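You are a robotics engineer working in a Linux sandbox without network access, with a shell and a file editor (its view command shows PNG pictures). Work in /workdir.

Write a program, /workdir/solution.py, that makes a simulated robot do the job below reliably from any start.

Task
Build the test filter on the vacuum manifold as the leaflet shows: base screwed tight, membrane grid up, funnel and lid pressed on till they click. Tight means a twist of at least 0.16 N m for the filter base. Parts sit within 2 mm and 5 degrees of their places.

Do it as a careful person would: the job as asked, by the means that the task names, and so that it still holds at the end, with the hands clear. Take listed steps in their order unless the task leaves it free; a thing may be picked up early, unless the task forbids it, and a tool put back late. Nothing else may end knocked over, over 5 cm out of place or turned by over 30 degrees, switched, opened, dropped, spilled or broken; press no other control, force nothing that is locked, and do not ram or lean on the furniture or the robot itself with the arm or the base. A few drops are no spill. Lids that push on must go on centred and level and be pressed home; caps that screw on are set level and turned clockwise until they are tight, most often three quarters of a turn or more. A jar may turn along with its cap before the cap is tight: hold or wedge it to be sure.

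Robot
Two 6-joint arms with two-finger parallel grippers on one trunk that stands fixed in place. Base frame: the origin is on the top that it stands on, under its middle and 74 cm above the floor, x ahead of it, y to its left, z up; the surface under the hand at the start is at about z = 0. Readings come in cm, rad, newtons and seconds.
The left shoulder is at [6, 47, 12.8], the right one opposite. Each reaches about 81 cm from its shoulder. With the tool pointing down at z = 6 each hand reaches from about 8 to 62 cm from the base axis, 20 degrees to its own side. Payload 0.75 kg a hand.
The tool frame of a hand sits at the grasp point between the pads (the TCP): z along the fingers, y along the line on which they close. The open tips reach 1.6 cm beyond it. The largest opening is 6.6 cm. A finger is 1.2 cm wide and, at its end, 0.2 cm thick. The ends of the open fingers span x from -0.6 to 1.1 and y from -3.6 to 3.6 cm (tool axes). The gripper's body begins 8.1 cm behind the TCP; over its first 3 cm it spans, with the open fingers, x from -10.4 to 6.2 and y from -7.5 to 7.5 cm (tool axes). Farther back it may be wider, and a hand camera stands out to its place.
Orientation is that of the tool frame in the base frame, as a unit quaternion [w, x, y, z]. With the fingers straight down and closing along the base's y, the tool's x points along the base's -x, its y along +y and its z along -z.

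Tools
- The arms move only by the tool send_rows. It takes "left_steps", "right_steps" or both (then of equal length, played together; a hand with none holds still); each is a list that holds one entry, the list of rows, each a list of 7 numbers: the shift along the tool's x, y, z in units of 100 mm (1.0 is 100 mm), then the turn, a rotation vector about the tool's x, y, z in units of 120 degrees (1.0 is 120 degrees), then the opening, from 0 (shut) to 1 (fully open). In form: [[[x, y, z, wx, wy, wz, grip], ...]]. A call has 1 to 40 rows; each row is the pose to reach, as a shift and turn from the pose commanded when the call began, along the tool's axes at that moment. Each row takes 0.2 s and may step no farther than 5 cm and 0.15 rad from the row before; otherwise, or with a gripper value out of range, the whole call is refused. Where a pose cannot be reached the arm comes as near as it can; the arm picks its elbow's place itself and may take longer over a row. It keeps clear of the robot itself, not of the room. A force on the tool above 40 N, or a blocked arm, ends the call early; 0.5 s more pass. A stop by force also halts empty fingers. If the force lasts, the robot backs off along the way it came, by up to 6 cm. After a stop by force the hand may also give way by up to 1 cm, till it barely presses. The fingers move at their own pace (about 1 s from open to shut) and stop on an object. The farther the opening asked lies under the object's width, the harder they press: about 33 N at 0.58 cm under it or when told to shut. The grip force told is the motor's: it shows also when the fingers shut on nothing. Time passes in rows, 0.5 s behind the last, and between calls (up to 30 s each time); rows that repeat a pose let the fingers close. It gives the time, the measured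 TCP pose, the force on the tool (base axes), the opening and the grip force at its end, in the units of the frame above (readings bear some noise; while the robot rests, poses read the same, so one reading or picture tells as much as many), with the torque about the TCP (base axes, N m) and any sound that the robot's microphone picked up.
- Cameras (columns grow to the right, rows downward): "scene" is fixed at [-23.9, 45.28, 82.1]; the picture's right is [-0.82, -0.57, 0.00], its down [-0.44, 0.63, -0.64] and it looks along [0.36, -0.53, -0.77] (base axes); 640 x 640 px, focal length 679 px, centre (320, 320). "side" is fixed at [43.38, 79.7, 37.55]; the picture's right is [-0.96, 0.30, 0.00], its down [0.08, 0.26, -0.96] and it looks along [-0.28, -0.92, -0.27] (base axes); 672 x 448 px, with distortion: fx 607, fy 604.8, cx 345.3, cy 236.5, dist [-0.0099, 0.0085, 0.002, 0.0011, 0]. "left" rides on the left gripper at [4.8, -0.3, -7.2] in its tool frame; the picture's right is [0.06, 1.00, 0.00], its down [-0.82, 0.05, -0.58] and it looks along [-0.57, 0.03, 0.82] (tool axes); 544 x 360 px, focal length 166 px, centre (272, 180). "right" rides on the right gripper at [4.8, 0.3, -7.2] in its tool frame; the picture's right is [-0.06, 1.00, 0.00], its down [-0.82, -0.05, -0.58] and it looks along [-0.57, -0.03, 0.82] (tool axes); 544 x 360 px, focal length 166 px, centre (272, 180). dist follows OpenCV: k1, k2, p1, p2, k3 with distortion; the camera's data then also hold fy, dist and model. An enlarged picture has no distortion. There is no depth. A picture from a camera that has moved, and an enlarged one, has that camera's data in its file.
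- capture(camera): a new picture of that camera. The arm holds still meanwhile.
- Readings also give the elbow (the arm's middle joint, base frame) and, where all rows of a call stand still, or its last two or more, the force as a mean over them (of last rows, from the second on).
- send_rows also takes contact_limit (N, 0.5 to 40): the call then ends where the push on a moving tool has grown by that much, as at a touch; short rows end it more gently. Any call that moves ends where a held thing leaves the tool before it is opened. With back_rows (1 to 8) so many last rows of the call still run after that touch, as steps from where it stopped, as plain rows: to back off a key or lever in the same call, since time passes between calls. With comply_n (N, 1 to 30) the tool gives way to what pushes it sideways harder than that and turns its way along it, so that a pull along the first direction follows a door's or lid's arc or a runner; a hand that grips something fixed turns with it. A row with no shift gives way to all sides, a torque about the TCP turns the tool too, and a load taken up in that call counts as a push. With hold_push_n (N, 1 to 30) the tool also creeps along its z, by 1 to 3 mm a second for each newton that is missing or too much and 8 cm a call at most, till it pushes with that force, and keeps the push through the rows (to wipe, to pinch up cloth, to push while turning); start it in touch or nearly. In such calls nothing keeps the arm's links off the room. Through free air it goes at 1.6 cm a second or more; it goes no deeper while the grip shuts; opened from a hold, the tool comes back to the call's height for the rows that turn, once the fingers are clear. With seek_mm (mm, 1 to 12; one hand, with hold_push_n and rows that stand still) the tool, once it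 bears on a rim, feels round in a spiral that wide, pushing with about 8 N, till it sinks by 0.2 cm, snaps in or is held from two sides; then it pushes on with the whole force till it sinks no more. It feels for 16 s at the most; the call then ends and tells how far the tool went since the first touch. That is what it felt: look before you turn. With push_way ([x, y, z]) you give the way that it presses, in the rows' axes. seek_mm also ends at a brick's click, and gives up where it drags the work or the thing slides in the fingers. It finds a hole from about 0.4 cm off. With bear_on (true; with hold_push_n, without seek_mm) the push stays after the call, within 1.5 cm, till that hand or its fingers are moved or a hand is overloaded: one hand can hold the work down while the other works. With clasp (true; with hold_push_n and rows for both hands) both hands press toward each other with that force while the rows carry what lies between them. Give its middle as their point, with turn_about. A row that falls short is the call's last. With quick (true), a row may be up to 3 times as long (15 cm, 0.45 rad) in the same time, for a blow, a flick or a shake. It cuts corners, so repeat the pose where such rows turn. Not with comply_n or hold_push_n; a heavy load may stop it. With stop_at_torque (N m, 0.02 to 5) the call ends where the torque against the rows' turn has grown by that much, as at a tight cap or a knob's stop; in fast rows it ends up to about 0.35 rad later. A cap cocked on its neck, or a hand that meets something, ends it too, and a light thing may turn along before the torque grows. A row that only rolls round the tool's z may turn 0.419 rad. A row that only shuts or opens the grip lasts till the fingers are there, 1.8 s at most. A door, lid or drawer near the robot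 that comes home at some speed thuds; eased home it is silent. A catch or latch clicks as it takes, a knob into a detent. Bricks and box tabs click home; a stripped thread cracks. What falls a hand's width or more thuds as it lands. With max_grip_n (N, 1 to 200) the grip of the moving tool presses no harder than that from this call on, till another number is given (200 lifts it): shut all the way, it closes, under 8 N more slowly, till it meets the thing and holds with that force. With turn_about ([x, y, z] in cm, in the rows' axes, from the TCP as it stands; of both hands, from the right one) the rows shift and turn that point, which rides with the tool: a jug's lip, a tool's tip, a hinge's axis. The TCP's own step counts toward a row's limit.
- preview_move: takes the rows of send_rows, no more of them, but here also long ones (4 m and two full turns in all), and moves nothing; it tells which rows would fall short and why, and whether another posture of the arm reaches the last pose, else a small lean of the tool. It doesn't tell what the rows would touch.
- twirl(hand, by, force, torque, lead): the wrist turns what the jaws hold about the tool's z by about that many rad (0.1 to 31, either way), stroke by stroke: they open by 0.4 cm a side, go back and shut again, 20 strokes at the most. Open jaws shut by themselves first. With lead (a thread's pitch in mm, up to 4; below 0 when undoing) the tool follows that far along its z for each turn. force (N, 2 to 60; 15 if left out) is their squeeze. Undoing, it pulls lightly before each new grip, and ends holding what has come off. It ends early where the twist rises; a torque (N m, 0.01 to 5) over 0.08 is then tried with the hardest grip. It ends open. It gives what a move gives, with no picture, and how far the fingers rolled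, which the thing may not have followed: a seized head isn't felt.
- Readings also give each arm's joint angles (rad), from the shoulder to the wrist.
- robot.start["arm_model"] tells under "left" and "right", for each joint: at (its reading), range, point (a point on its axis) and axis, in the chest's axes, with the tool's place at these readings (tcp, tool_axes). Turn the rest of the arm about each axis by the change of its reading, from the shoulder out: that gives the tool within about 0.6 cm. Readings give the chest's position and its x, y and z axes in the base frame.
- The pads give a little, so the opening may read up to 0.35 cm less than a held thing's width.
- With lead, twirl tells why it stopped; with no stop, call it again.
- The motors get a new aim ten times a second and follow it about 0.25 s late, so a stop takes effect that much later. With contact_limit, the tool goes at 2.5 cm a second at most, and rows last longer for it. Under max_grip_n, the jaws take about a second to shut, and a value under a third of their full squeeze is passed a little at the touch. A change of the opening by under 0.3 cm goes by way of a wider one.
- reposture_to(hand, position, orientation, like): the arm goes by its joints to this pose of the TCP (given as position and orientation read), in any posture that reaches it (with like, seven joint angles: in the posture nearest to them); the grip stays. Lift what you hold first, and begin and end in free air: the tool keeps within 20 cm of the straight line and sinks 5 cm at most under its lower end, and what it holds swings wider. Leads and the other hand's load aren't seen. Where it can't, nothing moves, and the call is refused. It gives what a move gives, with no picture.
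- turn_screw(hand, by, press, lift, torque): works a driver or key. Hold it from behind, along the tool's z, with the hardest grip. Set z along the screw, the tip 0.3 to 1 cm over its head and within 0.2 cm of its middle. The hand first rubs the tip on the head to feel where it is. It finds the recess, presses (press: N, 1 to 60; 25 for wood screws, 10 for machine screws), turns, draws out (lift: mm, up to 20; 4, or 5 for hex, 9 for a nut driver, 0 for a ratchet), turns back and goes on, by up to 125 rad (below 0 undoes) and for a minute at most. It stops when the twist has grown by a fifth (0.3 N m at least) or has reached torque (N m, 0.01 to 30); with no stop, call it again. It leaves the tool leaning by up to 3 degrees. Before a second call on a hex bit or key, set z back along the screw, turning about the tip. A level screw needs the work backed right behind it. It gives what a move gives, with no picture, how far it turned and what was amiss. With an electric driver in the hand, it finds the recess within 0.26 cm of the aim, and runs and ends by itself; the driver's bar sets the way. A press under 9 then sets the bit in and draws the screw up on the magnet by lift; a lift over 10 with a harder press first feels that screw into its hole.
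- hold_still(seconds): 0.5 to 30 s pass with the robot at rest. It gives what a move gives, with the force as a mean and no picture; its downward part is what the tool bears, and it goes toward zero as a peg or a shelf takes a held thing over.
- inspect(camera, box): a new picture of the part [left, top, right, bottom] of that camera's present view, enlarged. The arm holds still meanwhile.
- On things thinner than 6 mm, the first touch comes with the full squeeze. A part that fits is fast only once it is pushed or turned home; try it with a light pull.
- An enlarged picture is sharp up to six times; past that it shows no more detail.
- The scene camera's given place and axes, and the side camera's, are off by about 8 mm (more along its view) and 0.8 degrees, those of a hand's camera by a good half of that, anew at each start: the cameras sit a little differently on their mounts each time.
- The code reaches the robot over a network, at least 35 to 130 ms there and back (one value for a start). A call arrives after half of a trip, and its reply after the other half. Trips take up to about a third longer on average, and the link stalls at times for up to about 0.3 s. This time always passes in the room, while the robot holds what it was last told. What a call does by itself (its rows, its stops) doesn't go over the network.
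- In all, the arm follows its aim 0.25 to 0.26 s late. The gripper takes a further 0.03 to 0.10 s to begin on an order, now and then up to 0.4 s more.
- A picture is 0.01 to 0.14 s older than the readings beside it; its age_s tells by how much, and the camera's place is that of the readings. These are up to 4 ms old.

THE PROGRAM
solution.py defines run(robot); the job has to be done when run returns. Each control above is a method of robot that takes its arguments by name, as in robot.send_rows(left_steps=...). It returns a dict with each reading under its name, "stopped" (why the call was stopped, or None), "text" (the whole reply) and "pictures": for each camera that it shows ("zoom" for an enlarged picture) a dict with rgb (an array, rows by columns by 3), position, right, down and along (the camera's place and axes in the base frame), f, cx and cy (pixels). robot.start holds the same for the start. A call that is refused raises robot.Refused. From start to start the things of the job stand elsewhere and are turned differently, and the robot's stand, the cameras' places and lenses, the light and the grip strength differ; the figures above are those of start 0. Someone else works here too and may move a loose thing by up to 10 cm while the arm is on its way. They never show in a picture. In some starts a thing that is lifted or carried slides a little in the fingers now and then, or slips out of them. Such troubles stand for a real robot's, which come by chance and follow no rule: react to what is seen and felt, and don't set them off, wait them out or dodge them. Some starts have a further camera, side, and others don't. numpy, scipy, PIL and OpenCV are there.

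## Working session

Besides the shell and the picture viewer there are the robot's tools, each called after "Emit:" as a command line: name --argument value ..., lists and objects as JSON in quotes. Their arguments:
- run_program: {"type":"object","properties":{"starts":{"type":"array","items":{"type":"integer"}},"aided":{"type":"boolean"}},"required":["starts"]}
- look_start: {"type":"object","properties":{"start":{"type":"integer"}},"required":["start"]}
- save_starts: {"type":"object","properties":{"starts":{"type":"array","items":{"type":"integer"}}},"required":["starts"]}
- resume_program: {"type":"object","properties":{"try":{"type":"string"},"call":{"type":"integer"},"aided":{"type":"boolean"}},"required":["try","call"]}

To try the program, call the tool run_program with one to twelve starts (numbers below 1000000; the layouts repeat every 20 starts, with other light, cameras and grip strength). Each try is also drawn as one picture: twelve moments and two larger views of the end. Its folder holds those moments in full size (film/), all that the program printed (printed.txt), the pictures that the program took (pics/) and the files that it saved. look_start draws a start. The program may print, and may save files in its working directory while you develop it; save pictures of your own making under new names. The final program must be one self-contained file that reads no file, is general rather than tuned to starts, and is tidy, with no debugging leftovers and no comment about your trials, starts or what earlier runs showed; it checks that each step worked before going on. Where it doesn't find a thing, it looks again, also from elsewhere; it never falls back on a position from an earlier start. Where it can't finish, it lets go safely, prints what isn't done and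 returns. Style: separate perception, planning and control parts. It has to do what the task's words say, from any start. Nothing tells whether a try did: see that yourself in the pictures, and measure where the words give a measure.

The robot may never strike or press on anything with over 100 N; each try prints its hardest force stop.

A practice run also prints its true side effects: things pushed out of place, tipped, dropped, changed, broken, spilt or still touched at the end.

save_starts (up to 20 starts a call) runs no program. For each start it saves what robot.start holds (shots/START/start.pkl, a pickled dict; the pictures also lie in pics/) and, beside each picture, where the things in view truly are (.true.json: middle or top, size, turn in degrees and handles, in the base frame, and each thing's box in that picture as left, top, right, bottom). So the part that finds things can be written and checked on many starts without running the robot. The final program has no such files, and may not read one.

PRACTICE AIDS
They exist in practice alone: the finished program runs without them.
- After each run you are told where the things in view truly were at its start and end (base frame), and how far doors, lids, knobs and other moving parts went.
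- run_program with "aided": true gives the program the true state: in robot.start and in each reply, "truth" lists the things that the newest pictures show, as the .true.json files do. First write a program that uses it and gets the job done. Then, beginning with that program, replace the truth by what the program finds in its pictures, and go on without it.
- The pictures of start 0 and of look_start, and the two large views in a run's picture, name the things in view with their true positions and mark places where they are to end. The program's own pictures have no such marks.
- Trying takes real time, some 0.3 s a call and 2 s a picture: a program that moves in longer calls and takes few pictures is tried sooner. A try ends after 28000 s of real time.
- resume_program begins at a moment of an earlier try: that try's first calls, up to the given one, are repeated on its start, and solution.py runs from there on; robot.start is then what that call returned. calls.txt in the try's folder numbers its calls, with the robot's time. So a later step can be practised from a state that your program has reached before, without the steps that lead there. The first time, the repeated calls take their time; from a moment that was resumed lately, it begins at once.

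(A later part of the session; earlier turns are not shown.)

View /workdir/tmp/m.png

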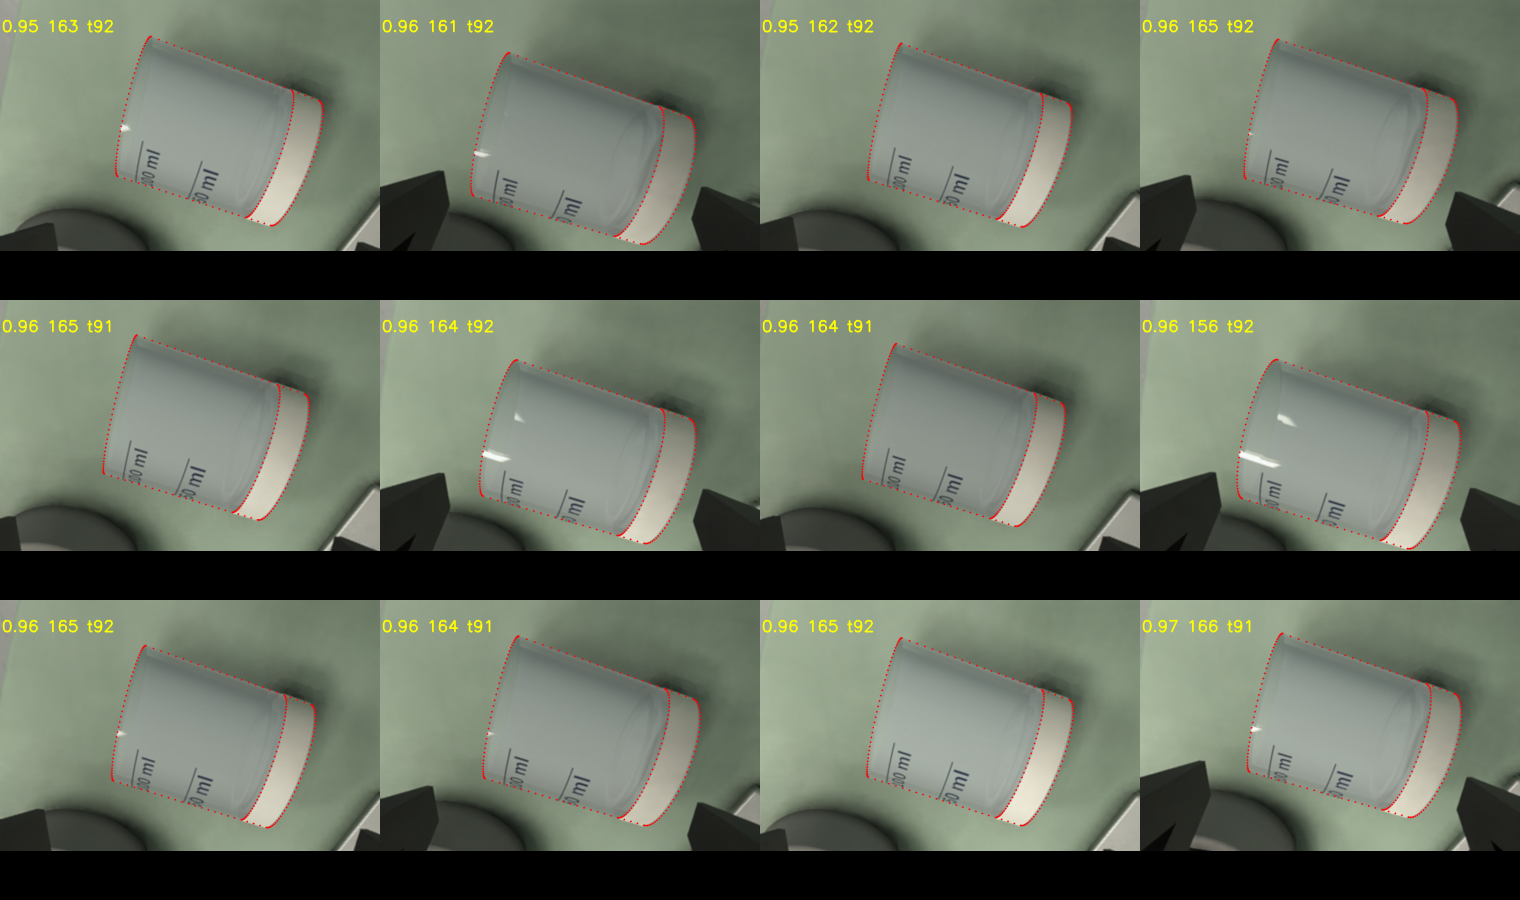

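```bash
cd /workdir; ls; wc -l src/*.py
```

```text
__pycache__
build.sh
bundle.py
core.py
dev.py
ed.py
exp1.py
exp2.py
exp3.py
exp4.py
exp5.py
exp6.py
exp7.py
exp8.py
hooks.py
hough.py
lg
lib.py
log.txt
mk.sh
mont.py
pics
runs
shots
solution.py
src
start0
t_any.py
t_axis.py
t_bias.py
t_circ.py
t_coarse.py
t_col.py
t_err.py
t_eval.py
t_fall.py
t_fing.py
t_jnt.py
t_lay.py
t_nip.py
t_parts.py
t_pic.py
t_plate.py
t_plot.py
t_relay.py
t_rims.py
t_search.py
t_stack.py
t_truth.py
tmp
   99 src/a_base.py
   72 src/b_shapes.py
  180 src/c_view.py
  251 src/d_fit.py
  232 src/e_plan.py
  204 src/f_arm.py
  459 src/g_job.py
 1497 total
```

```bash
cd /workdir; cat src/a_base.py src/b_shapes.py src/c_view.py
```

```text
"""Builds the test filter on the vacuum manifold.

The parts are found in the scene camera, then measured, held and guided with the hand
cameras: the outlines of the known shapes are fitted to enlarged pictures, so that the held
part and its seat are both known in the frame of the fingers, whatever the arm's own errors.

Lengths are in cm and angles in rad. A pose is a 4 x 4 matrix.
"""
import re
from dataclasses import dataclass, replace

import cv2
import numpy as np
from scipy.ndimage import gaussian_filter1d, maximum_filter
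from scipy.spatial.transform import Rotation

# ======================================================================================
# Geometry
# ======================================================================================

UP = np.array([0.0, 0.0, 1.0])
FINGERS_DOWN = np.diag([-1.0, 1.0, -1.0])


def make_pose(position=(0, 0, 0), rotation=np.eye(3)):
    pose = np.eye(4)
    pose[:3, :3], pose[:3, 3] = rotation, position
    return pose


def inverse(pose):
    return make_pose(-pose[:3, :3].T @ pose[:3, 3], pose[:3, :3].T)


def apply(pose, points):
    return np.asarray(points) @ pose[:3, :3].T + pose[:3, 3]


def turn(vector):
    return Rotation.from_rotvec(vector).as_matrix()


def turn_vector(rotation):
    return Rotation.from_matrix(rotation).as_rotvec()


def turn_between(a, b):
    """The smallest rotation vector that takes the unit vector a to b."""
    normal = np.cross(a, b)
    size = np.linalg.norm(normal)
    return normal * np.arctan2(size, a @ b) / max(size, 1e-12)


def offset(start, end):
    """The shift and the rotation vector from one pose to another."""
    return np.r_[end[:3, 3] - start[:3, 3], turn_vector(end[:3, :3] @ start[:3, :3].T)]


def upright(position, yaw=0.0):
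    return make_pose(position, turn(UP * yaw))


def pointing_down(position, yaw):
    return make_pose(position, turn(UP * yaw) @ FINGERS_DOWN)


def levelled(pose, height):
    """Where a thing stands upright on the bench that seems to lean, as seen by a hand at that height.

    An arm misreads its tilt, so all that it sees is turned about the hand.
    """
    return upright((pose[:3, 3] + pose[:3, 2] * (height - pose[2, 3])) * (1, 1, 0), yaw_of(pose))


def yaw_of(pose):
    """The heading of a thing that stands upright or of a tool that points down."""
    return np.arctan2(-pose[0, 1], pose[1, 1])


def aside(pose, other):
    """How far apart two poses are, seen from above."""
    return np.hypot(*(pose[:2, 3] - other[:2, 3]))


def tilt_of(pose):
    """How far a thing is tipped from upright."""
    return np.arccos(np.clip(pose[2, 2], -1, 1))


def lean(pose):
    """How far the tool leans from pointing down."""
    return np.pi - tilt_of(pose)


def ramp(values, low, high):
    """0 at low, 1 at high, and level beyond both."""
    return np.clip((values - low) / (high - low), 0.0, 1.0)


# ======================================================================================
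# The things of the job
# ======================================================================================


@dataclass(frozen=True)
class Rim:
    """A circular edge of a round part, and how it shows in a picture."""
    radius: float
    height: float
    side: str          # the stretch that shows: "near", "far", or all of it from "under" the part
    channel: str       # the colour channel that steps across it
    inside: int        # +1 where that channel is higher inside the circle, else -1
    outline: bool = False


@dataclass(frozen=True)
class Part:
    name: str
    colour: str
    radius: float
    band: tuple        # the heights between which the part is that wide
    height: float
    grip: tuple        # its width where it is gripped, and the height of the fingertips there
    seat: float        # the height of its foot above the bench, once it is in place
    entry: float       # how far it sinks to there from where it first can touch
    rims: tuple        # what shows of it from above
    drums: tuple = ()  # its shape from any side, as cylinders: radius, from, to, colour channel
    marks: tuple = ()  # rims that tell its ends apart from the side or from below
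    lies: tuple = ()   # the tilts, in degrees, at which it comes to rest when it has fallen over


BASE = Part("filter base", "orange", 2.88, (2.1, 3.2), 3.6, (5.7, 1.05), 7.5, 1.45, (
    Rim(2.91, 3.15, "far", "orange", 1, True), Rim(2.9, 2.14, "near", "orange", 1, True),
    Rim(2.46, 3.57, "far", "orange", 1, True), Rim(2.44, 3.6, "near", "light", 1),
    Rim(2.125, 3.43, "far", "light", -1)),
    ((1.6, 0.0, 2.14, "orange"), (2.9, 2.14, 3.15, "orange"), (2.46, 3.15, 3.57, "orange")),
    (Rim(0.95, 0.0, "under", "light", 1),), (65, 180))
DISC = Part("support disc", "steel", 2.1, (0.1, 0.9), 1.0, (4.2, 0.48), 10.72, 0.4, (
    Rim(2.09, 0.9, "far", "dull", 1, True), Rim(2.09, 0.9, "near", "plain", 1, True)))
RING = Part("membrane ring", "green", 2.44, (0.0, 1.0), 1.0, (4.9, 0.3), 11.1, 0.65, (
    Rim(2.425, 1.0, "far", "green", 1, True), Rim(2.425, 0.0, "near", "green", 1, True),
    Rim(2.13, 1.0, "near", "green", -1), Rim(2.13, 0.88, "far", "light", 1)))
FUNNEL = Part("filter funnel", "clear", 2.87, (0.0, 7.5), 7.5, (5.7, 4.4), 10.7, 1.4, (
    Rim(2.89, 7.45, "far", "cool", 1, True), Rim(2.875, 1.3, "near", "cool", 1, True),
    Rim(2.16, 1.5, "far", "light", -1), Rim(2.555, 1.8, "far", "light", 1)),
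    ((2.87, 0.0, 1.3, "grey"), (2.88, 1.3, 7.45, "cool")), (Rim(2.875, 1.3, "near", "cool", 1),), (90, 180))
LID = Part("vented lid", "blue", 2.95, (0.7, 1.05), 2.6, (1.8, 1.55), 17.55, 0.7, (
    Rim(2.9, 1.0, "far", "blue", 1, True), Rim(2.9, 0.7, "near", "blue", 1, True),
    Rim(0.9, 2.45, "far", "blue", -1), Rim(0.9, 1.1, "near", "blue", -1)))
PARTS = (BASE, DISC, RING, FUNNEL, LID)
CAPPED = replace(LID, grip=(FUNNEL.grip[0], FUNNEL.seat + FUNNEL.grip[1] - LID.seat))   # held by the funnel under it

PLATE = np.array([8.44, 4.96, 0.8])     # the manifold's plate: half length, half width, top
NIPPLE = 9.0                            # the top of its nipple
TAB = np.array([10.75, 1.2, 0.2])       # the lugs at its ends
EASEL = np.array([9.65, 21.0, 26.5])    # the leaflet's easel: half depth, half width, top


# One finger in the tool frame, with y counted from its pad: the corners of its tip's outline
# as the hand camera sees it, and its whole body.
FINGERTIP = np.array([(1.24, 0.86, -0.9), (0.62, 0.14, 1.6), (0.62, 0, 1.6), (-0.38, 0, 1.6), (-0.78, 0, -0.9)])
FINGER = np.vstack([FINGERTIP, [(2.25, 1.9, -4.5), (-1.75, 0, -4.5), (1.95, 0, -4.5), (-1.75, 1.9, -4.5)]])

OPENING = 6.6                           # of the open fingers
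TIP = 1.6                               # how far they reach beyond the TCP


def stack_top(built):
    return built[-1].seat + built[-1].height if built else NIPPLE


# ======================================================================================
# Perception: pictures and colours
# ======================================================================================


def log_colours(rgb):
    """Per pixel: log(red / green), log(blue / green) and log(green)."""
    logs = np.log(cv2.GaussianBlur(rgb.astype(np.float32), (0, 0), 0.7) + 4.0)
    return np.dstack([logs[..., 0] - logs[..., 1], logs[..., 2] - logs[..., 1], logs[..., 1]])


def bench_colour(rgb):
    """The pale green of the bench in a picture; other colours are judged against it."""
    colours = log_colours(rgb).reshape(-1, 3)
    red, blue, light = colours.T
    usable = (abs(red - blue) < 0.3) & (light > 3.9) & (red + blue > -0.45)
    greenest = np.percentile((red + blue)[usable], 4)
    return np.median(colours[usable & (red + blue < greenest + 0.06)], axis=0)


def camera_pose(picture):
    axes = np.column_stack([picture["right"], picture["down"], picture["along"]])
    return make_pose(picture["position"], Rotation.from_matrix(axes).as_matrix())


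def zoom_box(pixels, size):
    """The smallest box of the picture's own shape that holds these pixels."""
    low, high = np.clip([pixels.min(0), pixels.max(0)], 0, size)
    half = size * max(*((high - low) / size), 1 / 6) / 2
    middle = np.clip((low + high) / 2, half, size - half)
    return [int(round(edge)) for edge in (*(middle - half), *(middle + half))]


class View:
    """A picture, the pose of its camera, and the colour maps drawn from it."""

    def __init__(self, picture, bench, camera=None):
        self.rgb = picture["rgb"]
        self.camera = camera_pose(picture) if camera is None else camera
        self.focal = picture["f"]
        self.centre = np.array([picture["cx"], picture["cy"]]) - 0.5
        self.size = np.array(self.rgb.shape[1::-1])
        red, blue, light = np.moveaxis(log_colours(self.rgb) - bench.astype(np.float32), 2, 0)
        grey, warm = red + blue, red - blue
        bench_pixels = (abs(grey) < 0.05) & (abs(warm) < 0.1) & (light > -0.8)
        if bench_pixels.mean() > 0.05:
            light = light - np.median(light[bench_pixels])
        lit = ramp(light, -1.05, -0.8)
        # Edge channels, scaled so that a clean edge is a step of about 1. Of several, any may show the edge.
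        greyness, warmth = np.clip(grey, -0.1, 0.3) / 0.2, np.clip(warm, 0.05, 0.8) / 0.6
        self.channels = {
            "light": [np.exp(light) / 0.3], "dark": [np.clip(-light, 0.2, 1.4) / 0.8],
            "grey": [greyness], "cool": [np.clip(-warm, -0.025, 0.14) / 0.07],
            "green": [np.clip(-red, -0.1, 0.45) / 0.3], "orange": [warmth],
            "blue": [np.clip(-warm, 0, 0.9) / 0.7], "plain": [greyness, -warmth],
            "dull": [greyness, -warmth, -np.clip(light, -1, 0.3) / 0.5]}
        # Classes, from 0 to 1.
        self.classes = {
            "bench": ramp(abs(grey), 0.1, 0.05) * ramp(abs(warm), 0.2, 0.12) * ramp(light, -1.4, -1.1),
            "orange": ramp(warm, 0.25, 0.45), "blue": ramp(red, -0.05, -0.15) * ramp(blue, 0.2, 0.35),
            "green": ramp(grey, -0.12, -0.3), "lit": lit,
            "steel": ramp(grey, 0.1, 0.16) * ramp(abs(warm), 0.13, 0.08) * lit,
            "clear": ramp(grey, 0.04, 0.08) * ramp(grey, 0.24, 0.18) * ramp(warm, 0.02, -0.02)
            * ramp(warm, -0.2, -0.14) * lit,
            "paper": ramp(grey, 0.1, 0.15) * ramp(warm, 0.05, 0.1) * ramp(warm, 0.35, 0.25) * lit}

    def project(self, points):
        local = apply(inverse(self.camera), points)
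        return self.centre + self.focal * local[..., :2] / np.maximum(local[..., 2:], 1e-3)

    def lift(self, pixel, height):
        """The point at that height which a pixel shows."""
        ray = self.camera[:3, :3] @ np.r_[(pixel - self.centre) / self.focal, 1.0]
        return self.camera[:3, 3] + ray * (height - self.camera[2, 3]) / ray[2]

    def shows(self, pixels, margin=0):
        return np.all((pixels >= margin) & (pixels <= self.size - 1 - margin), axis=-1)

    @staticmethod
    def sample(image, pixels, outside=0.0):
        flat = np.clip(pixels, -1e4, 1e4).reshape(-1, 2).astype(np.float32)
        padded = np.pad(flat, ((0, -len(flat) % 1024), (0, 0))).reshape(-1, 1024, 2)
        values = cv2.remap(image.astype(np.float32), padded, None, cv2.INTER_LINEAR, borderValue=outside)
        return values.ravel()[:len(flat)].reshape(pixels.shape[:-1])

    def share(self, name, points, outside=0.0):
        """How far each of these points of the room shows the named class."""
        return self.sample(self.classes[name], self.project(points), outside)


# ======================================================================================
# Perception: searching the bench
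# ======================================================================================


def grid(low, high, step):
    xs, ys = (np.arange(a, b + 1e-6, step) for a, b in zip(low, high))
    return np.stack([*np.meshgrid(xs, ys, indexing="ij"), np.zeros((len(xs), len(ys)))], axis=-1)


def silhouette(part, spots, eye, grow):
    """Points along the outline that the part has from the eye at each spot, grown outward."""
    toward = eye - spots
    heading = np.arctan2(toward[..., 1], toward[..., 0])[..., None]
    reach = np.linalg.norm(toward[..., :2], axis=-1, keepdims=True)
    near = np.arccos(np.minimum(part.radius / np.maximum(reach, 1e-3), 1.0))
    around = np.linspace(-np.pi, np.pi, 20, endpoint=False) + 0 * heading
    heights = np.where(abs(around) < near, *part.band)
    if part is FUNNEL:
        flank = np.tile(np.linspace(*part.band, 6)[1:-1], 2) + 0 * heading
        around = np.concatenate([around, near * np.repeat([-1, 1], 4)], axis=-1)
        heights = np.concatenate([heights, flank], axis=-1)
    radius = part.radius + grow
    offsets = [radius * np.cos(heading + around), radius * np.sin(heading + around), heights]
    return spots[..., None, :] + np.stack(offsets, axis=-1)


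def rate_spots(view, part, spots):
    """How much each spot looks like the part's place: its colour within, the bench around."""
    eye = view.camera[:3, 3]
    inset = {RING: 0.2, FUNNEL: 0.5}.get(part, 0.35)
    edge = view.share(part.colour, silhouette(part, spots, eye, -inset))
    around = view.share("bench", silhouette(part, spots, eye, 0.55))
    core = silhouette(part, spots, eye, -1.1)
    filling = 1 - view.share("bench", core) if part is RING else view.share(part.colour, core)
    return (edge * around).mean(-1) * (0.3 + 0.7 * edge.mean(-1)) * filling.mean(-1)


def search_part(view, part, spots, free, floor):
    """The free spots of a grid where the part may be, the likeliest first."""
    scores = np.zeros(free.shape)
    scores[free] = rate_spots(view, part, spots[free])
    found = (scores == maximum_filter(scores, 13)) & (scores > floor)
    return spots[found][np.argsort(-scores[found])]


def rectangle(half_length, half_width, height, count):
    along, across = np.linspace(-1, 1, 2 * count), np.linspace(-1, 1, count)
    points = [(half_length * a, half_width * s, height) for a in along for s in (-1, 1)]
    return np.array(points + [(half_length * s, half_width * a, height) for a in across for s in (-1, 1)])


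def search_shape(score, low, high, yaws, step):
    """The best (score, pose) of an upright shape over a region: a coarse pass, then a fine one."""
    for _ in range(2):
        spots = grid(low, high, step)
        scores = np.array([score(lambda points: spots[..., None, :] + points @ turn(UP * yaw).T)
                           for yaw in yaws])
        k, i, j = np.unravel_index(scores.argmax(), scores.shape)
        best = scores.max(), upright(spots[i, j], yaws[k])
        low, high = spots[i, j, :2] - 1.5 * step, spots[i, j, :2] + 1.5 * step
        yaws, step = yaws[k] + np.linspace(-1, 1, 9) * (yaws[1] - yaws[0]), step / 4
    return best


def search_manifold(view):
    inner = rectangle(PLATE[0] - 0.7, PLATE[1] - 0.7, PLATE[2], 6)
    outer = rectangle(PLATE[0] + 0.9, PLATE[1] + 0.9, PLATE[2] / 2, 6)

    def score(placed):
        steel = view.share("steel", placed(inner))
        return (steel * view.share("bench", placed(outer))).mean(-1) * steel.mean(-1)
    return search_shape(score, (6, -20), (32, 20), np.radians(np.arange(0, 180, 6)), 0.8)[1]


def search_easel(view):
    """The easel's pose; its x axis points from the foot of the leaflet toward its back."""
    def face(rises, sides):
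        return np.array([(EASEL[0] * (1.9 * r - 1), EASEL[1] * s, EASEL[2] * r) for r in rises for s in sides])
    inner = face((0.04, 0.2, 0.5, 0.9), np.linspace(-0.95, 0.95, 9))
    before = np.array([(-EASEL[0] - 1.2, EASEL[1] * s, 0) for s in np.linspace(-1, 1, 9)])
    outer = np.vstack([before, face((0.02, 0.08), (-1.06, 1.06))])

    def score(placed):
        return view.share("paper", placed(inner), 0.5).mean(-1) * view.share("bench", placed(outer), 0.4).mean(-1)
    yaws = np.radians(np.arange(-30, 31, 5))
    return max(search_shape(score, (25, -40), (65, 40), yaws, 1.5),
               search_shape(score, (-45, -40), (-5, 40), yaws + np.pi, 1.5), key=lambda found: found[0])[1]
```

```bash
cd /workdir; cat src/d_fit.py src/e_plan.py
```

```text
# ======================================================================================
# Perception: fitting known shapes to a picture
# ======================================================================================


@dataclass
class Contour:
    """Points of an edge, in an order that has the inside on the left as the camera sees it."""
    points: np.ndarray
    tangents: np.ndarray
    channel: str
    inside: int
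    outline: bool = True


@dataclass
class Fit:
    pose: np.ndarray
    support: float     # the share of the edge points in sight that the picture bears out
    count: int         # how many these are


def line(start, end, channel, count):
    start, end = np.array(start, float), np.array(end, float)
    direction = (end - start) / np.linalg.norm(end - start)
    return Contour(np.linspace(start, end, count), np.tile(direction, (count, 1)), channel, 1)


def rim_contours(rims, eye):
    """The stretches of these rims that the eye sees, and the flanks if the first rim is above the last."""
    heading, contours = np.arctan2(eye[1], eye[0]), []

    def grazing(rim):
        return np.arccos(min(rim.radius / max(np.hypot(eye[0], eye[1]), 1e-3), 1.0))

    def points_of(rim, angles):
        return np.column_stack([rim.radius * np.cos(heading + angles), rim.radius * np.sin(heading + angles),
                                np.full(len(angles), rim.height)])

    for rim in rims:
        around = np.linspace(-np.pi, np.pi, int(24 + 24 * rim.radius), endpoint=False)
        near = abs(around) < grazing(rim)
        seen = {"near": near, "far": ~near, "under": np.full(len(near), eye[2] < -0.5 * np.hypot(*eye[:2]))}[rim.side]
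        points = points_of(rim, around)
        for other in rims:
            if rim.outline and other.outline and other is not rim:
                crossing = eye + (points - eye) * (other.height - eye[2]) / (rim.height - eye[2])
                seen &= np.hypot(crossing[:, 0], crossing[:, 1]) > other.radius - 0.01
        if seen.any():
            tangents = np.cross(UP, points) / rim.radius
            contours.append(Contour(points[seen], tangents[seen], rim.channel, rim.inside, rim.outline))
    if rims[0].height - rims[-1].height > 0.5 and grazing(rims[0]) > 0.3:
        for side in (1, -1):
            ends = [points_of(rim, np.array([side * grazing(rim)]))[0] for rim in rims[1::-1]]
            contours.append(line(*ends[::side], rims[0].channel, 2 + int(3 * (rims[0].height - rims[1].height))))
    return contours


def passes_by(eye, points, drum):
    """Whether the lines of sight to these points miss a cylinder."""
    radius, low, high, _ = drum
    rays = points - eye
    ends = np.sort((np.array([[low], [high]]) - eye[2]) / (rays[:, 2] + 1e-9), axis=0)
    nearest = np.clip(-(rays[:, :2] @ eye[:2]) / (rays[:, :2] ** 2).sum(1), *ends)
    return np.linalg.norm(eye[:2] + nearest[:, None] * rays[:, :2], axis=1) > radius + 0.02


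def solid_contours(part, eye):
    """The outline of a part from any side, and those of its marks that face the eye."""
    contours = []
    for drum in part.drums:
        radius, low, high, channel = drum
        rims = [Rim(radius, z, "far" if way * (eye[2] - z) > 0 else "near", channel, 1 if eye[2] > z else -1)
                for z, way in ((high, 1), (low, -1))]
        for contour in rim_contours(rims, eye):
            free = np.all([passes_by(eye, contour.points, other) for other in part.drums if other is not drum], axis=0)
            if free.any():
                contours.append(replace(contour, points=contour.points[free], tangents=contour.tangents[free], outline=True))
    marks = part.marks + tuple(rim for rim in part.rims if not rim.outline and eye[2] > np.hypot(*eye[:2]))
    return contours + [replace(contour, outline=mark in part.marks) for mark in marks
                       for contour in rim_contours([mark], eye)]


def plate_contours():
    (length, width, top), contours = PLATE, []
    for side in (1, -1):
        mirror = np.array([side, side, 1])
        for start, end, count in (((length - 0.4, width), (0.4 - length, width), 50),
                                  ((length, 0.4 - width), (length, -TAB[1] - 0.5), 14),
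                                  ((length, TAB[1] + 0.5), (length, width - 0.4), 14)):
            contours.append(line(mirror * (*start, top), mirror * (*end, top), "grey", count))
    return contours


def stack_contours(built, eye):
    """The outline of the highest fixed part on the manifold, in the manifold's frame."""
    part = FUNNEL if FUNNEL in built else BASE
    return rim_contours([replace(rim, height=rim.height + part.seat) for rim in part.rims if rim.outline], eye)


def project_contour(view, contour, pose):
    """A contour's points, their pixels, and its directions along and inward in the picture."""
    points = apply(pose, contour.points)
    pixels = view.project(points)
    along = view.project(points + 0.01 * contour.tangents @ pose[:3, :3].T) - pixels
    along /= np.maximum(np.linalg.norm(along, axis=1, keepdims=True), 1e-9)
    return points, pixels, along, along[:, ::-1] * (1, -1)


def find_edges(view, contour, pose, reach, hidden):
    """Looks across a contour for its edge. Gives points, normals, edge pixels, strengths, in sight."""
    points, pixels, along, normals = project_contour(view, contour, pose)
    steps = np.arange(-np.ceil(reach) - 4, np.ceil(reach) + 5)
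    across = pixels[:, None] + steps[:, None] * normals[:, None]
    lanes = across + np.array([-2, 0, 2])[:, None, None, None] * along[:, None]
    profiles = [view.sample(channel, lanes).mean(0) for channel in view.channels[contour.channel]]
    slope = np.max(4.5 * contour.inside * gaussian_filter1d(profiles, 1.2, axis=2, order=1), axis=0)
    free = view.shows(across, 4) & (view.sample(hidden, across) < 0.5)
    crest = (slope >= np.roll(slope, 1, 1)) & (slope > np.roll(slope, -1, 1)) & (abs(steps) <= reach + 0.5)
    merit = np.minimum(slope, 0.9 + 0.1 * slope) * crest * free * np.exp(-0.5 * (steps / reach) ** 2)
    best, each = np.clip(merit.argmax(1), 1, len(steps) - 2), np.arange(len(points))
    before, at, after = (slope[each, best + k] for k in (-1, 0, 1))
    found = steps[best] + np.clip(0.5 * (before - after) / np.minimum(before - 2 * at + after, -1e-6), -1, 1)
    strength = ramp(at, 0.15, 0.5) * (merit.max(1) > 0)
    return points, normals, pixels + found[:, None] * normals, strength, free[:, len(steps) // 2]


def slide_shape(view, contours, pose, search, slack, hidden):
    """Shifts a pose sideways, by up to search (px), to where its outline fits best."""
    steps = np.arange(-search, search + 1, slack / 2)
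    shifts = np.stack(np.meshgrid(steps, steps), axis=-1).reshape(-1, 1, 2)
    score, middles = 0.0, []
    for contour in contours:
        points, pixels, _, normals = (x[::2] for x in project_contour(view, contour, pose))
        within, without = pixels + shifts + slack * normals, pixels + shifts - slack * normals
        step = np.max([contour.inside * (view.sample(channel, within) - view.sample(channel, without))
                       for channel in view.channels[contour.channel]], axis=0)
        blind = np.maximum(view.sample(hidden, within, 1.0), view.sample(hidden, without, 1.0))
        score = score + np.where(blind > 0.5, 0.3, np.clip(step, -0.3, 0.8)).sum(1)
        middles.append(points)
    middle = np.vstack(middles).mean(0)
    moved = view.lift(view.project(middle) + shifts[np.argmax(score), 0], middle[2])
    return make_pose(moved - middle) @ pose


def fit_shape(view, shape, guess, shift, tilt, search, hidden=None):
    """Fits a shape's pose to the picture.

    shape(eye) gives the contours seen from an eye in the shape's frame. The pose may leave the
    guess by about shift and tilt. The outline is also sought as far as search to each side of
    the guess, and lower and higher.
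    """
    hidden = np.zeros(view.rgb.shape[:2], np.float32) if hidden is None else hidden
    outline = [c for c in shape(apply(inverse(guess), view.camera[:3, 3])) if c.outline]
    depth = apply(inverse(view.camera) @ guess, np.vstack([c.points for c in outline]))[:, 2].mean()
    per_cm = view.focal / max(depth, 3.0)
    best = refine_shape(view, shape, guess, shift, tilt, per_cm, hidden)
    for rise in (0, -0.5, 0.5, -1.0, -1.6):
        if best.support < 0.9:
            start = make_pose(UP * rise) @ guess
            start = slide_shape(view, outline, start, search * per_cm, max(0.2 * per_cm, 2.0), hidden)
            fit = refine_shape(view, shape, start, shift, tilt, per_cm, hidden)
            best = fit if fit.support > best.support + 0.03 else best
    return best


def refine_shape(view, shape, guess, shift, tilt, per_cm, hidden):
    """Draws the contours to the nearest edges, from a good guess."""
    pose = guess
    prior = np.diag(1 / np.r_[shift * np.ones(3), tilt * np.ones(3)] ** 2)
    for pixels in np.geomspace(max(0.3 * per_cm, 4.0), 2.5, 6):
        contours = [c for c in shape(apply(inverse(pose), view.camera[:3, 3])) if c.outline or pixels < 7]
        found = [find_edges(view, c, pose, pixels, hidden) for c in contours]
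        points, normals, edges, strength, in_sight = (np.concatenate(x) for x in zip(*found))
        local = apply(inverse(pose), points)
        for scale in pixels * np.array([1.0, 0.6, 0.35, 0.25]):
            points = apply(pose, local)
            here = view.project(points)
            errors = ((edges - here) * normals).sum(1)
            slopes = np.column_stack([((view.project(points + 1e-3 * axis) - here) * normals).sum(1) * 1e3
                                      for axis in np.eye(3)])
            jacobian = np.hstack([slopes, np.cross(points - pose[:3, 3], slopes)])
            trust = strength / (1 + (errors / scale) ** 2) ** 2 / (3 * scale) ** 2
            step = np.linalg.solve(jacobian.T @ (jacobian * trust[:, None]) + prior,
                                   jacobian.T @ (trust * errors) - prior @ offset(guess, pose))
            pose = make_pose(pose[:3, 3] + step[:3], turn(step[3:]) @ pose[:3, :3])
    good = in_sight & (strength > 0.2) & (abs(errors) < 1.5)
    return Fit(pose, good.sum() / max(in_sight.sum(), 1), int(good.sum()))


def fit_any_way_up(view, part, spot, hidden):
    """Fits a part that stands or lies at about that spot, whichever way bears out the most edges."""
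    per_cm, fits = view.focal / apply(inverse(view.camera), spot)[2], []
    for tilt in (0,) + part.lies:
        for yaw in np.radians(np.arange(0, 360 if tilt % 180 else 1, 15)):
            guess = upright(spot, yaw) @ lying(part, np.radians(tilt))
            outline = [c for c in solid_contours(part, apply(inverse(guess), view.camera[:3, 3])) if c.outline]
            for search in (3.5, 0.5):
                guess = slide_shape(view, outline, guess, search * per_cm, max(0.1 * (search + 1) * per_cm, 2.0), hidden)
            fits.append(refine_shape(view, lambda eye: solid_contours(part, eye), guess, 0.7, 0.1, per_cm, hidden))
    return max(fits, key=lambda fit: fit.support * fit.count)


def finger_contours(opening):
    """The outline of the fingertips, in the tool frame."""
    contours = []
    for side in (1, -1):
        corners = (FINGERTIP + (0, opening / 2, 0)) * (1, side, 1)
        for first, count in ((0, 16), (2, 12), (3, 20)):
            start, end = corners[first:first + 2][::side]
            contours.append(line(0.92 * start + 0.08 * end, 0.08 * start + 0.92 * end, "dark", count))
    return contours


def finger_bodies(opening):
    return [(FINGER + (0, opening / 2, 0)) * (1, side, 1) for side in (1, -1)]


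def round_body(circles):
    around = np.linspace(0, 2 * np.pi, 24, endpoint=False)
    return np.array([(r * np.cos(a), r * np.sin(a), z) for r, z in circles for a in around])


def part_body(part, margin=0.0):
    circles = [(part.radius, z) for z in part.band] + [(rim.radius, rim.height) for rim in part.rims]
    return round_body([(r + margin, z) for r, z in circles + [(0.6 * part.radius, 0.0)]])


def lying(part, tilt):
    """The pose of a part that rests on the bench with its middle over the origin, tipped toward x."""
    pose = make_pose(rotation=turn((0, tilt, 0))) @ make_pose(-UP * part.height / 2)
    return make_pose(-UP * apply(pose, part_body(part))[:, 2].min()) @ pose


def manifold_bodies(built):
    """The pipe with its hose barb, and the nipple or the parts built on it."""
    pipe = [(x, 1.7 * np.cos(a), 4 + 1.7 * np.sin(a)) for x in (-7, 7) for a in np.arange(8) * np.pi / 4]
    top = stack_top(built)
    stack = round_body([(1.5, 5), (1.5, 7.8)] + ([(3.0, 10), (3.0, top)] if built else [(1.0, top)]))
    return [np.array(pipe + [(-10, 0, 4), (10, 0, 4)]), stack]


def cover(view, bodies, margin=5):
    """The pixels that these convex bodies hide."""
    mask = np.zeros(view.rgb.shape[:2], np.uint8)
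    for body in bodies:
        cv2.fillConvexPoly(mask, cv2.convexHull(np.clip(view.project(body), -2e4, 2e4).astype(np.int32)), 1)
    return cv2.dilate(mask, np.ones((2 * margin + 1,) * 2, np.uint8)).astype(np.float32)



# ======================================================================================
# Planning: clear grasps and routes
# ======================================================================================

FEET = {"left": np.array([6.0, 47.0, 0.0]), "right": np.array([6.0, -47.0, 0.0])}    # of the arms
SHOULDER = 12.8                         # its height
REACH = 59.0                            # from the shoulder to the wrist, with a little to spare
WRIST = 7.2                             # the wrist's height over the shoulder, less the TCP's over the bench
MAX_LEAN = 1.0                          # of the tool near the bench
SLANTS = np.radians([0, 10, -10, 20, -20, -32, -50, 90, -90, -140])     # of holds; the steep ones are for fallen parts


@dataclass
class Block:
    """An obstacle on the bench: an upright box with rounded corners, or with no sides a cylinder."""
    pose: np.ndarray
    radius: float
    top: float
    half: tuple = (0.0, 0.0)

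    def distance(self, points):
        flat = apply(inverse(self.pose), points)[..., :2]
        side = np.linalg.norm(np.maximum(abs(flat) - self.half, 0), axis=-1) - self.radius
        above = points[..., 2] - self.top
        return np.hypot(np.maximum(side, 0), np.maximum(above, 0)) + np.minimum(np.maximum(side, above), 0)


def robot_blocks():
    pole = [Block(upright((x, 0, 0)), radius, top)
            for x, radius, top in ((0, 4.6, 4.5), (0, 3.3, 9), (-2, 2, 16), (-5, 2, 26), (-8, 2, 60))]
    return pole + [Block(upright(foot), 9.0, 2.0) for foot in FEET.values()]


def manifold_blocks(pose, built):
    return [Block(pose, 0, PLATE[2], PLATE[:2]), Block(pose, 1.7, 5.8, (8.5, 0)),
            Block(pose, 3.0 if built else 1.5, stack_top(built))]


def part_block(part, pose):
    body = apply(pose, part_body(part))
    middle = body.mean(0) * (1, 1, 0)
    return Block(upright(middle), np.hypot(*(body - middle)[:, :2].T).max(), body[:, 2].max())


def easel_blocks(pose):
    """The leaning leaflet as a flight of steps, and the wall behind it."""
    depth, width, top = EASEL
    steps = [Block(pose @ upright((depth * rise, 0, 0)), 0, top * (rise + 1 / 16), (depth * (1 - rise), width))
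             for rise in np.arange(8) / 8]
    return steps + [Block(pose @ upright((depth + 15, 0, 0)), 0, 100, (10, 60))]


def gripper_points(opening):
    """Points on the outside of the gripper, in the tool frame."""
    fingers = [(0.2 + x * (0.6 + 0.2 * back), side * (opening / 2 + 0.2 + 0.3 * back), TIP - back)
               for back in (0, 2, 4, 6, 8) for x in (-1, 1) for side in (-1, 1)]
    rail = [(x, y, z) for x in (-3, 3) for y in np.linspace(-7.5, 7.5, 7) for z in (-8.1, -12)]
    mounts = ((4, -6.5), (6.2, -6.5), (6.2, -11), (-6, -9), (-10.4, -10), (-14, -12), (-14, -17))
    return np.array(fingers + rail + [(x, y, z) for x, z in mounts for y in (-2.5, 0, 2.5)])


def distances(blocks, points):
    return np.min([block.distance(points) for block in blocks], axis=0)


def clearances(blocks, poses, points):
    """For each pose of the tool, how near these points of it come to any block."""
    return distances(blocks, np.array([apply(pose, points) for pose in poses])).min(-1)


def raised(pose, height):
    return make_pose(UP * height) @ pose


def over(goal, pose, gap):
    """The tool's pose at a gap above a goal, for a tool that comes straight down from this pose.

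    The arm misreads its tilt, so what stands upright seems to lean: the tool keeps to the place
    where the goal's axis passes its present height.
    """
    height = pose[2, 3] - goal[2, 3]
    return make_pose(UP * gap + height * (goal[:3, 2] / goal[2, 2] - UP) * (lean(goal) < 0.12)) @ goal


def blend(start, end, share):
    step = share * offset(start, end)
    return make_pose(start[:3, 3] + step[:3], turn(step[3:]) @ start[:3, :3])


def fill_in(poses, stride, swing=0.12):
    """The poses along straight legs through these, at most a stride and a swing apart."""
    path = []
    for start, end in zip(poses, poses[1:]):
        leg = offset(start, end)
        count = int(max(np.linalg.norm(leg[:3]) / stride, np.linalg.norm(leg[3:]) / swing)) + 1
        path += [blend(start, end, (k + 1) / count) for k in range(count)]
    return path


def bearing(hand, position):
    """The heading from the arm's foot to a place."""
    return np.arctan2(*(position - FEET[hand])[1::-1])


def ceiling(hand, position):
    """How high the arm can hold its TCP over a place, with the fingers down."""
    return np.sqrt(max(REACH ** 2 - np.sum((position - FEET[hand])[:2] ** 2), 0)) - WRIST


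def wrist_roll(hand, pose):
    return (yaw_of(pose) - bearing(hand, pose[:3, 3]) + np.pi) % (2 * np.pi) - np.pi


def halfway(hand, start, goal, place):
    """The tool over a place, with its wrist rolled half of the way: the short way round may be barred."""
    return pointing_down(place, bearing(hand, place) + (wrist_roll(hand, start) + wrist_roll(hand, goal)) / 2)


def plain_hold(part, slant=0.0):
    """A hold is the tool's pose in the frame of the part. This one leans about the line of closing."""
    beyond = min(part.height - part.grip[1], 2 * TIP) / 2       # from the middle of the contact to the fingertips
    contact = pointing_down(UP * (part.grip[1] + beyond + 0.4 * abs(np.sin(slant))), 0)
    return contact @ make_pose(rotation=turn((0, slant, 0))) @ make_pose(UP * (beyond * (1 - abs(slant) / np.pi) - TIP))


def squared(hold):
    """The same hold on a round part, closing along the part's y axis."""
    return upright((0, 0, 0), -yaw_of(hold)) @ hold


def tool_pose(pose, yaw, hold):
    """The tool's pose, as near to a heading as can be, that has this hold on a round part at that pose."""
    ahead = np.cross(turn(UP * yaw)[:, 1], pose[:3, 2])
    ahead /= np.linalg.norm(ahead)
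    return make_pose(pose[:3, 3], np.column_stack([ahead, np.cross(pose[:3, 2], ahead), pose[:3, 2]])) @ squared(hold)


def reach_down(part, pose, tool):
    """How far the fingertips are below the top of a part."""
    return apply(pose, part_body(part))[:, 2].max() - apply(tool, UP * TIP)[2]


def setting_down(part, hold):
    """Turns a hold into one on the spot where the part is put: upright if the tool can lean so far, else on its side."""
    if lean(hold) < MAX_LEAN:
        return hold
    return min((lying(part, way * np.radians(88)) @ squared(hold) for way in (1, -1)), key=lean)


def stance_room(pose, blocks):
    """How much room the open gripper has on its way down to a pose."""
    return clearances(blocks, [raised(pose, height) for height in (0, 4, 8)], gripper_points(OPENING)).min()


def stance_choices(hand, pose, holds, blocks, tried):
    """(heading, hold) for the tool on a part at that pose, the best first: clear of all else, upright, untried."""
    ahead, body, choices = bearing(hand, pose[:3, 3]), gripper_points(OPENING)[20:], []
    for roll in np.radians(np.arange(-165, 166, 15)):
        if abs(turn(UP * (ahead + roll))[:, 1] @ pose[:3, 2]) > 0.14:
            continue
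        for hold in holds:
            tool = tool_pose(pose, ahead + roll, hold)
            room = stance_room(tool, blocks)
            if room > 0.3 and lean(tool) < MAX_LEAN and apply(tool, body)[:, 2].min() > 1.2:
                alike = sum(np.linalg.norm(offset(tool, other) * (0.1, 0.1, 0.1, 1, 1, 1)) < 0.4 for other in tried)
                cost = 3 / min(room, 5.0) + 12 * max(lean(hold), lean(tool)) + 0.5 * abs(roll) + 2 * alike
                choices.append((cost, ahead + roll, hold))
    return [choice[1:] for choice in sorted(choices, key=lambda choice: choice[0])]


def route_choices(hand, start, goal, blocks, points, lowest):
    """Clear routes, the best first: up, across by way of a corner, and down."""
    def at_height(pose, height):
        return raised(pose, max(min(height, ceiling(hand, pose[:3, 3])) - pose[2, 3], 0))

    middle = (start[:3, 3] + goal[:3, 3]) / 2
    corners = [middle] + [np.array([x, y, 0]) for x in (13, 20, 27) for y in (start[1, 3], middle[1], goal[1, 3])]
    needed, routes = min(1.5, clearances(blocks, [start, goal], points).min() - 0.3), []
    for height in np.unique(np.maximum([middle[2], 12, 16, 20, 24, 28], max(min(start[2, 3], goal[2, 3]), lowest))):
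        for corner in corners:
            between = at_height(halfway(hand, start, goal, corner * (1, 1, 0)), height)
            route = [start, at_height(start, height), between, at_height(goal, height), goal]
            room = clearances(blocks, fill_in(route, 2.0, 0.25), points)
            if room.min() > needed and between[2, 3] >= min(start[2, 3], goal[2, 3]) - 0.1:
                length = np.linalg.norm(np.diff([pose[:3, 3] for pose in route], axis=0), axis=1).sum()
                routes.append((length + 2 * np.maximum(4 - room, 0).sum(), route[1:]))
    return [route for _, route in sorted(routes, key=lambda entry: entry[0])]


def free_spots(part, hands, blocks):
    """Places on the bench with room around them that all these hands reach, the best first."""
    spots = grid((8, -30), (32, 30), 1.5).reshape(-1, 3)
    spots = spots[[min(ceiling(hand, spot) for hand in hands) > part.height + 7 for spot in spots]]
    low, high = (distances(blocks, spots + UP * height) for height in (0, part.grip[1] + 9))
    merit = np.minimum(np.minimum(low - part.radius, high - 6), 5) - 0.02 * np.linalg.norm(spots - (18, 0, 0), axis=1)
    return [spots[i] for i in np.argsort(-merit) if low[i] > part.radius + 1.5]


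class Bench:
    """What is known of the things on the bench."""

    def __init__(self):
        self.site = None                    # where the manifold stands
        self.manifold = None                # its pose, as the building arm reads it
        self.built = []                     # the parts that are in place on it
        self.easel = []
        self.loose = list(PARTS)            # the parts that lie on the bench
        self.poses = {}                     # how they were last seen
        self.misses = []                    # spots where a close look has not found the part that is sought
        self.tried = []                     # poses of the tool in which it has not been got hold of

    def fixtures(self):
        return robot_blocks() + ([] if self.site is None else manifold_blocks(self.site, self.built))

    def blocks(self, without=None):
        parts = [part_block(part, pose) for part, pose in self.poses.items() if part is not without]
        return self.fixtures() + self.easel + parts

    def seat(self, part):
        return self.manifold @ make_pose(UP * part.seat)

    def open_spots(self, eye, sight):
        """A grid over the bench, and where on it a loose part may lie within sight of an eye."""
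        spots = grid((-8, -50), (50, 50), 0.35)
        blocks = robot_blocks() + [Block(upright(spot), 2.0, 1.0) for spot in self.misses]
        return spots, ((distances(blocks, spots) > 0) & (distances(self.easel, spots + UP * 3) > -1.5)
                       & (np.linalg.norm((spots - eye)[..., :2], axis=-1) < sight * eye[2]))

    def strike_out(self, part):
        self.misses.append(self.poses.pop(part)[:3, 3] * (1, 1, 0))
```

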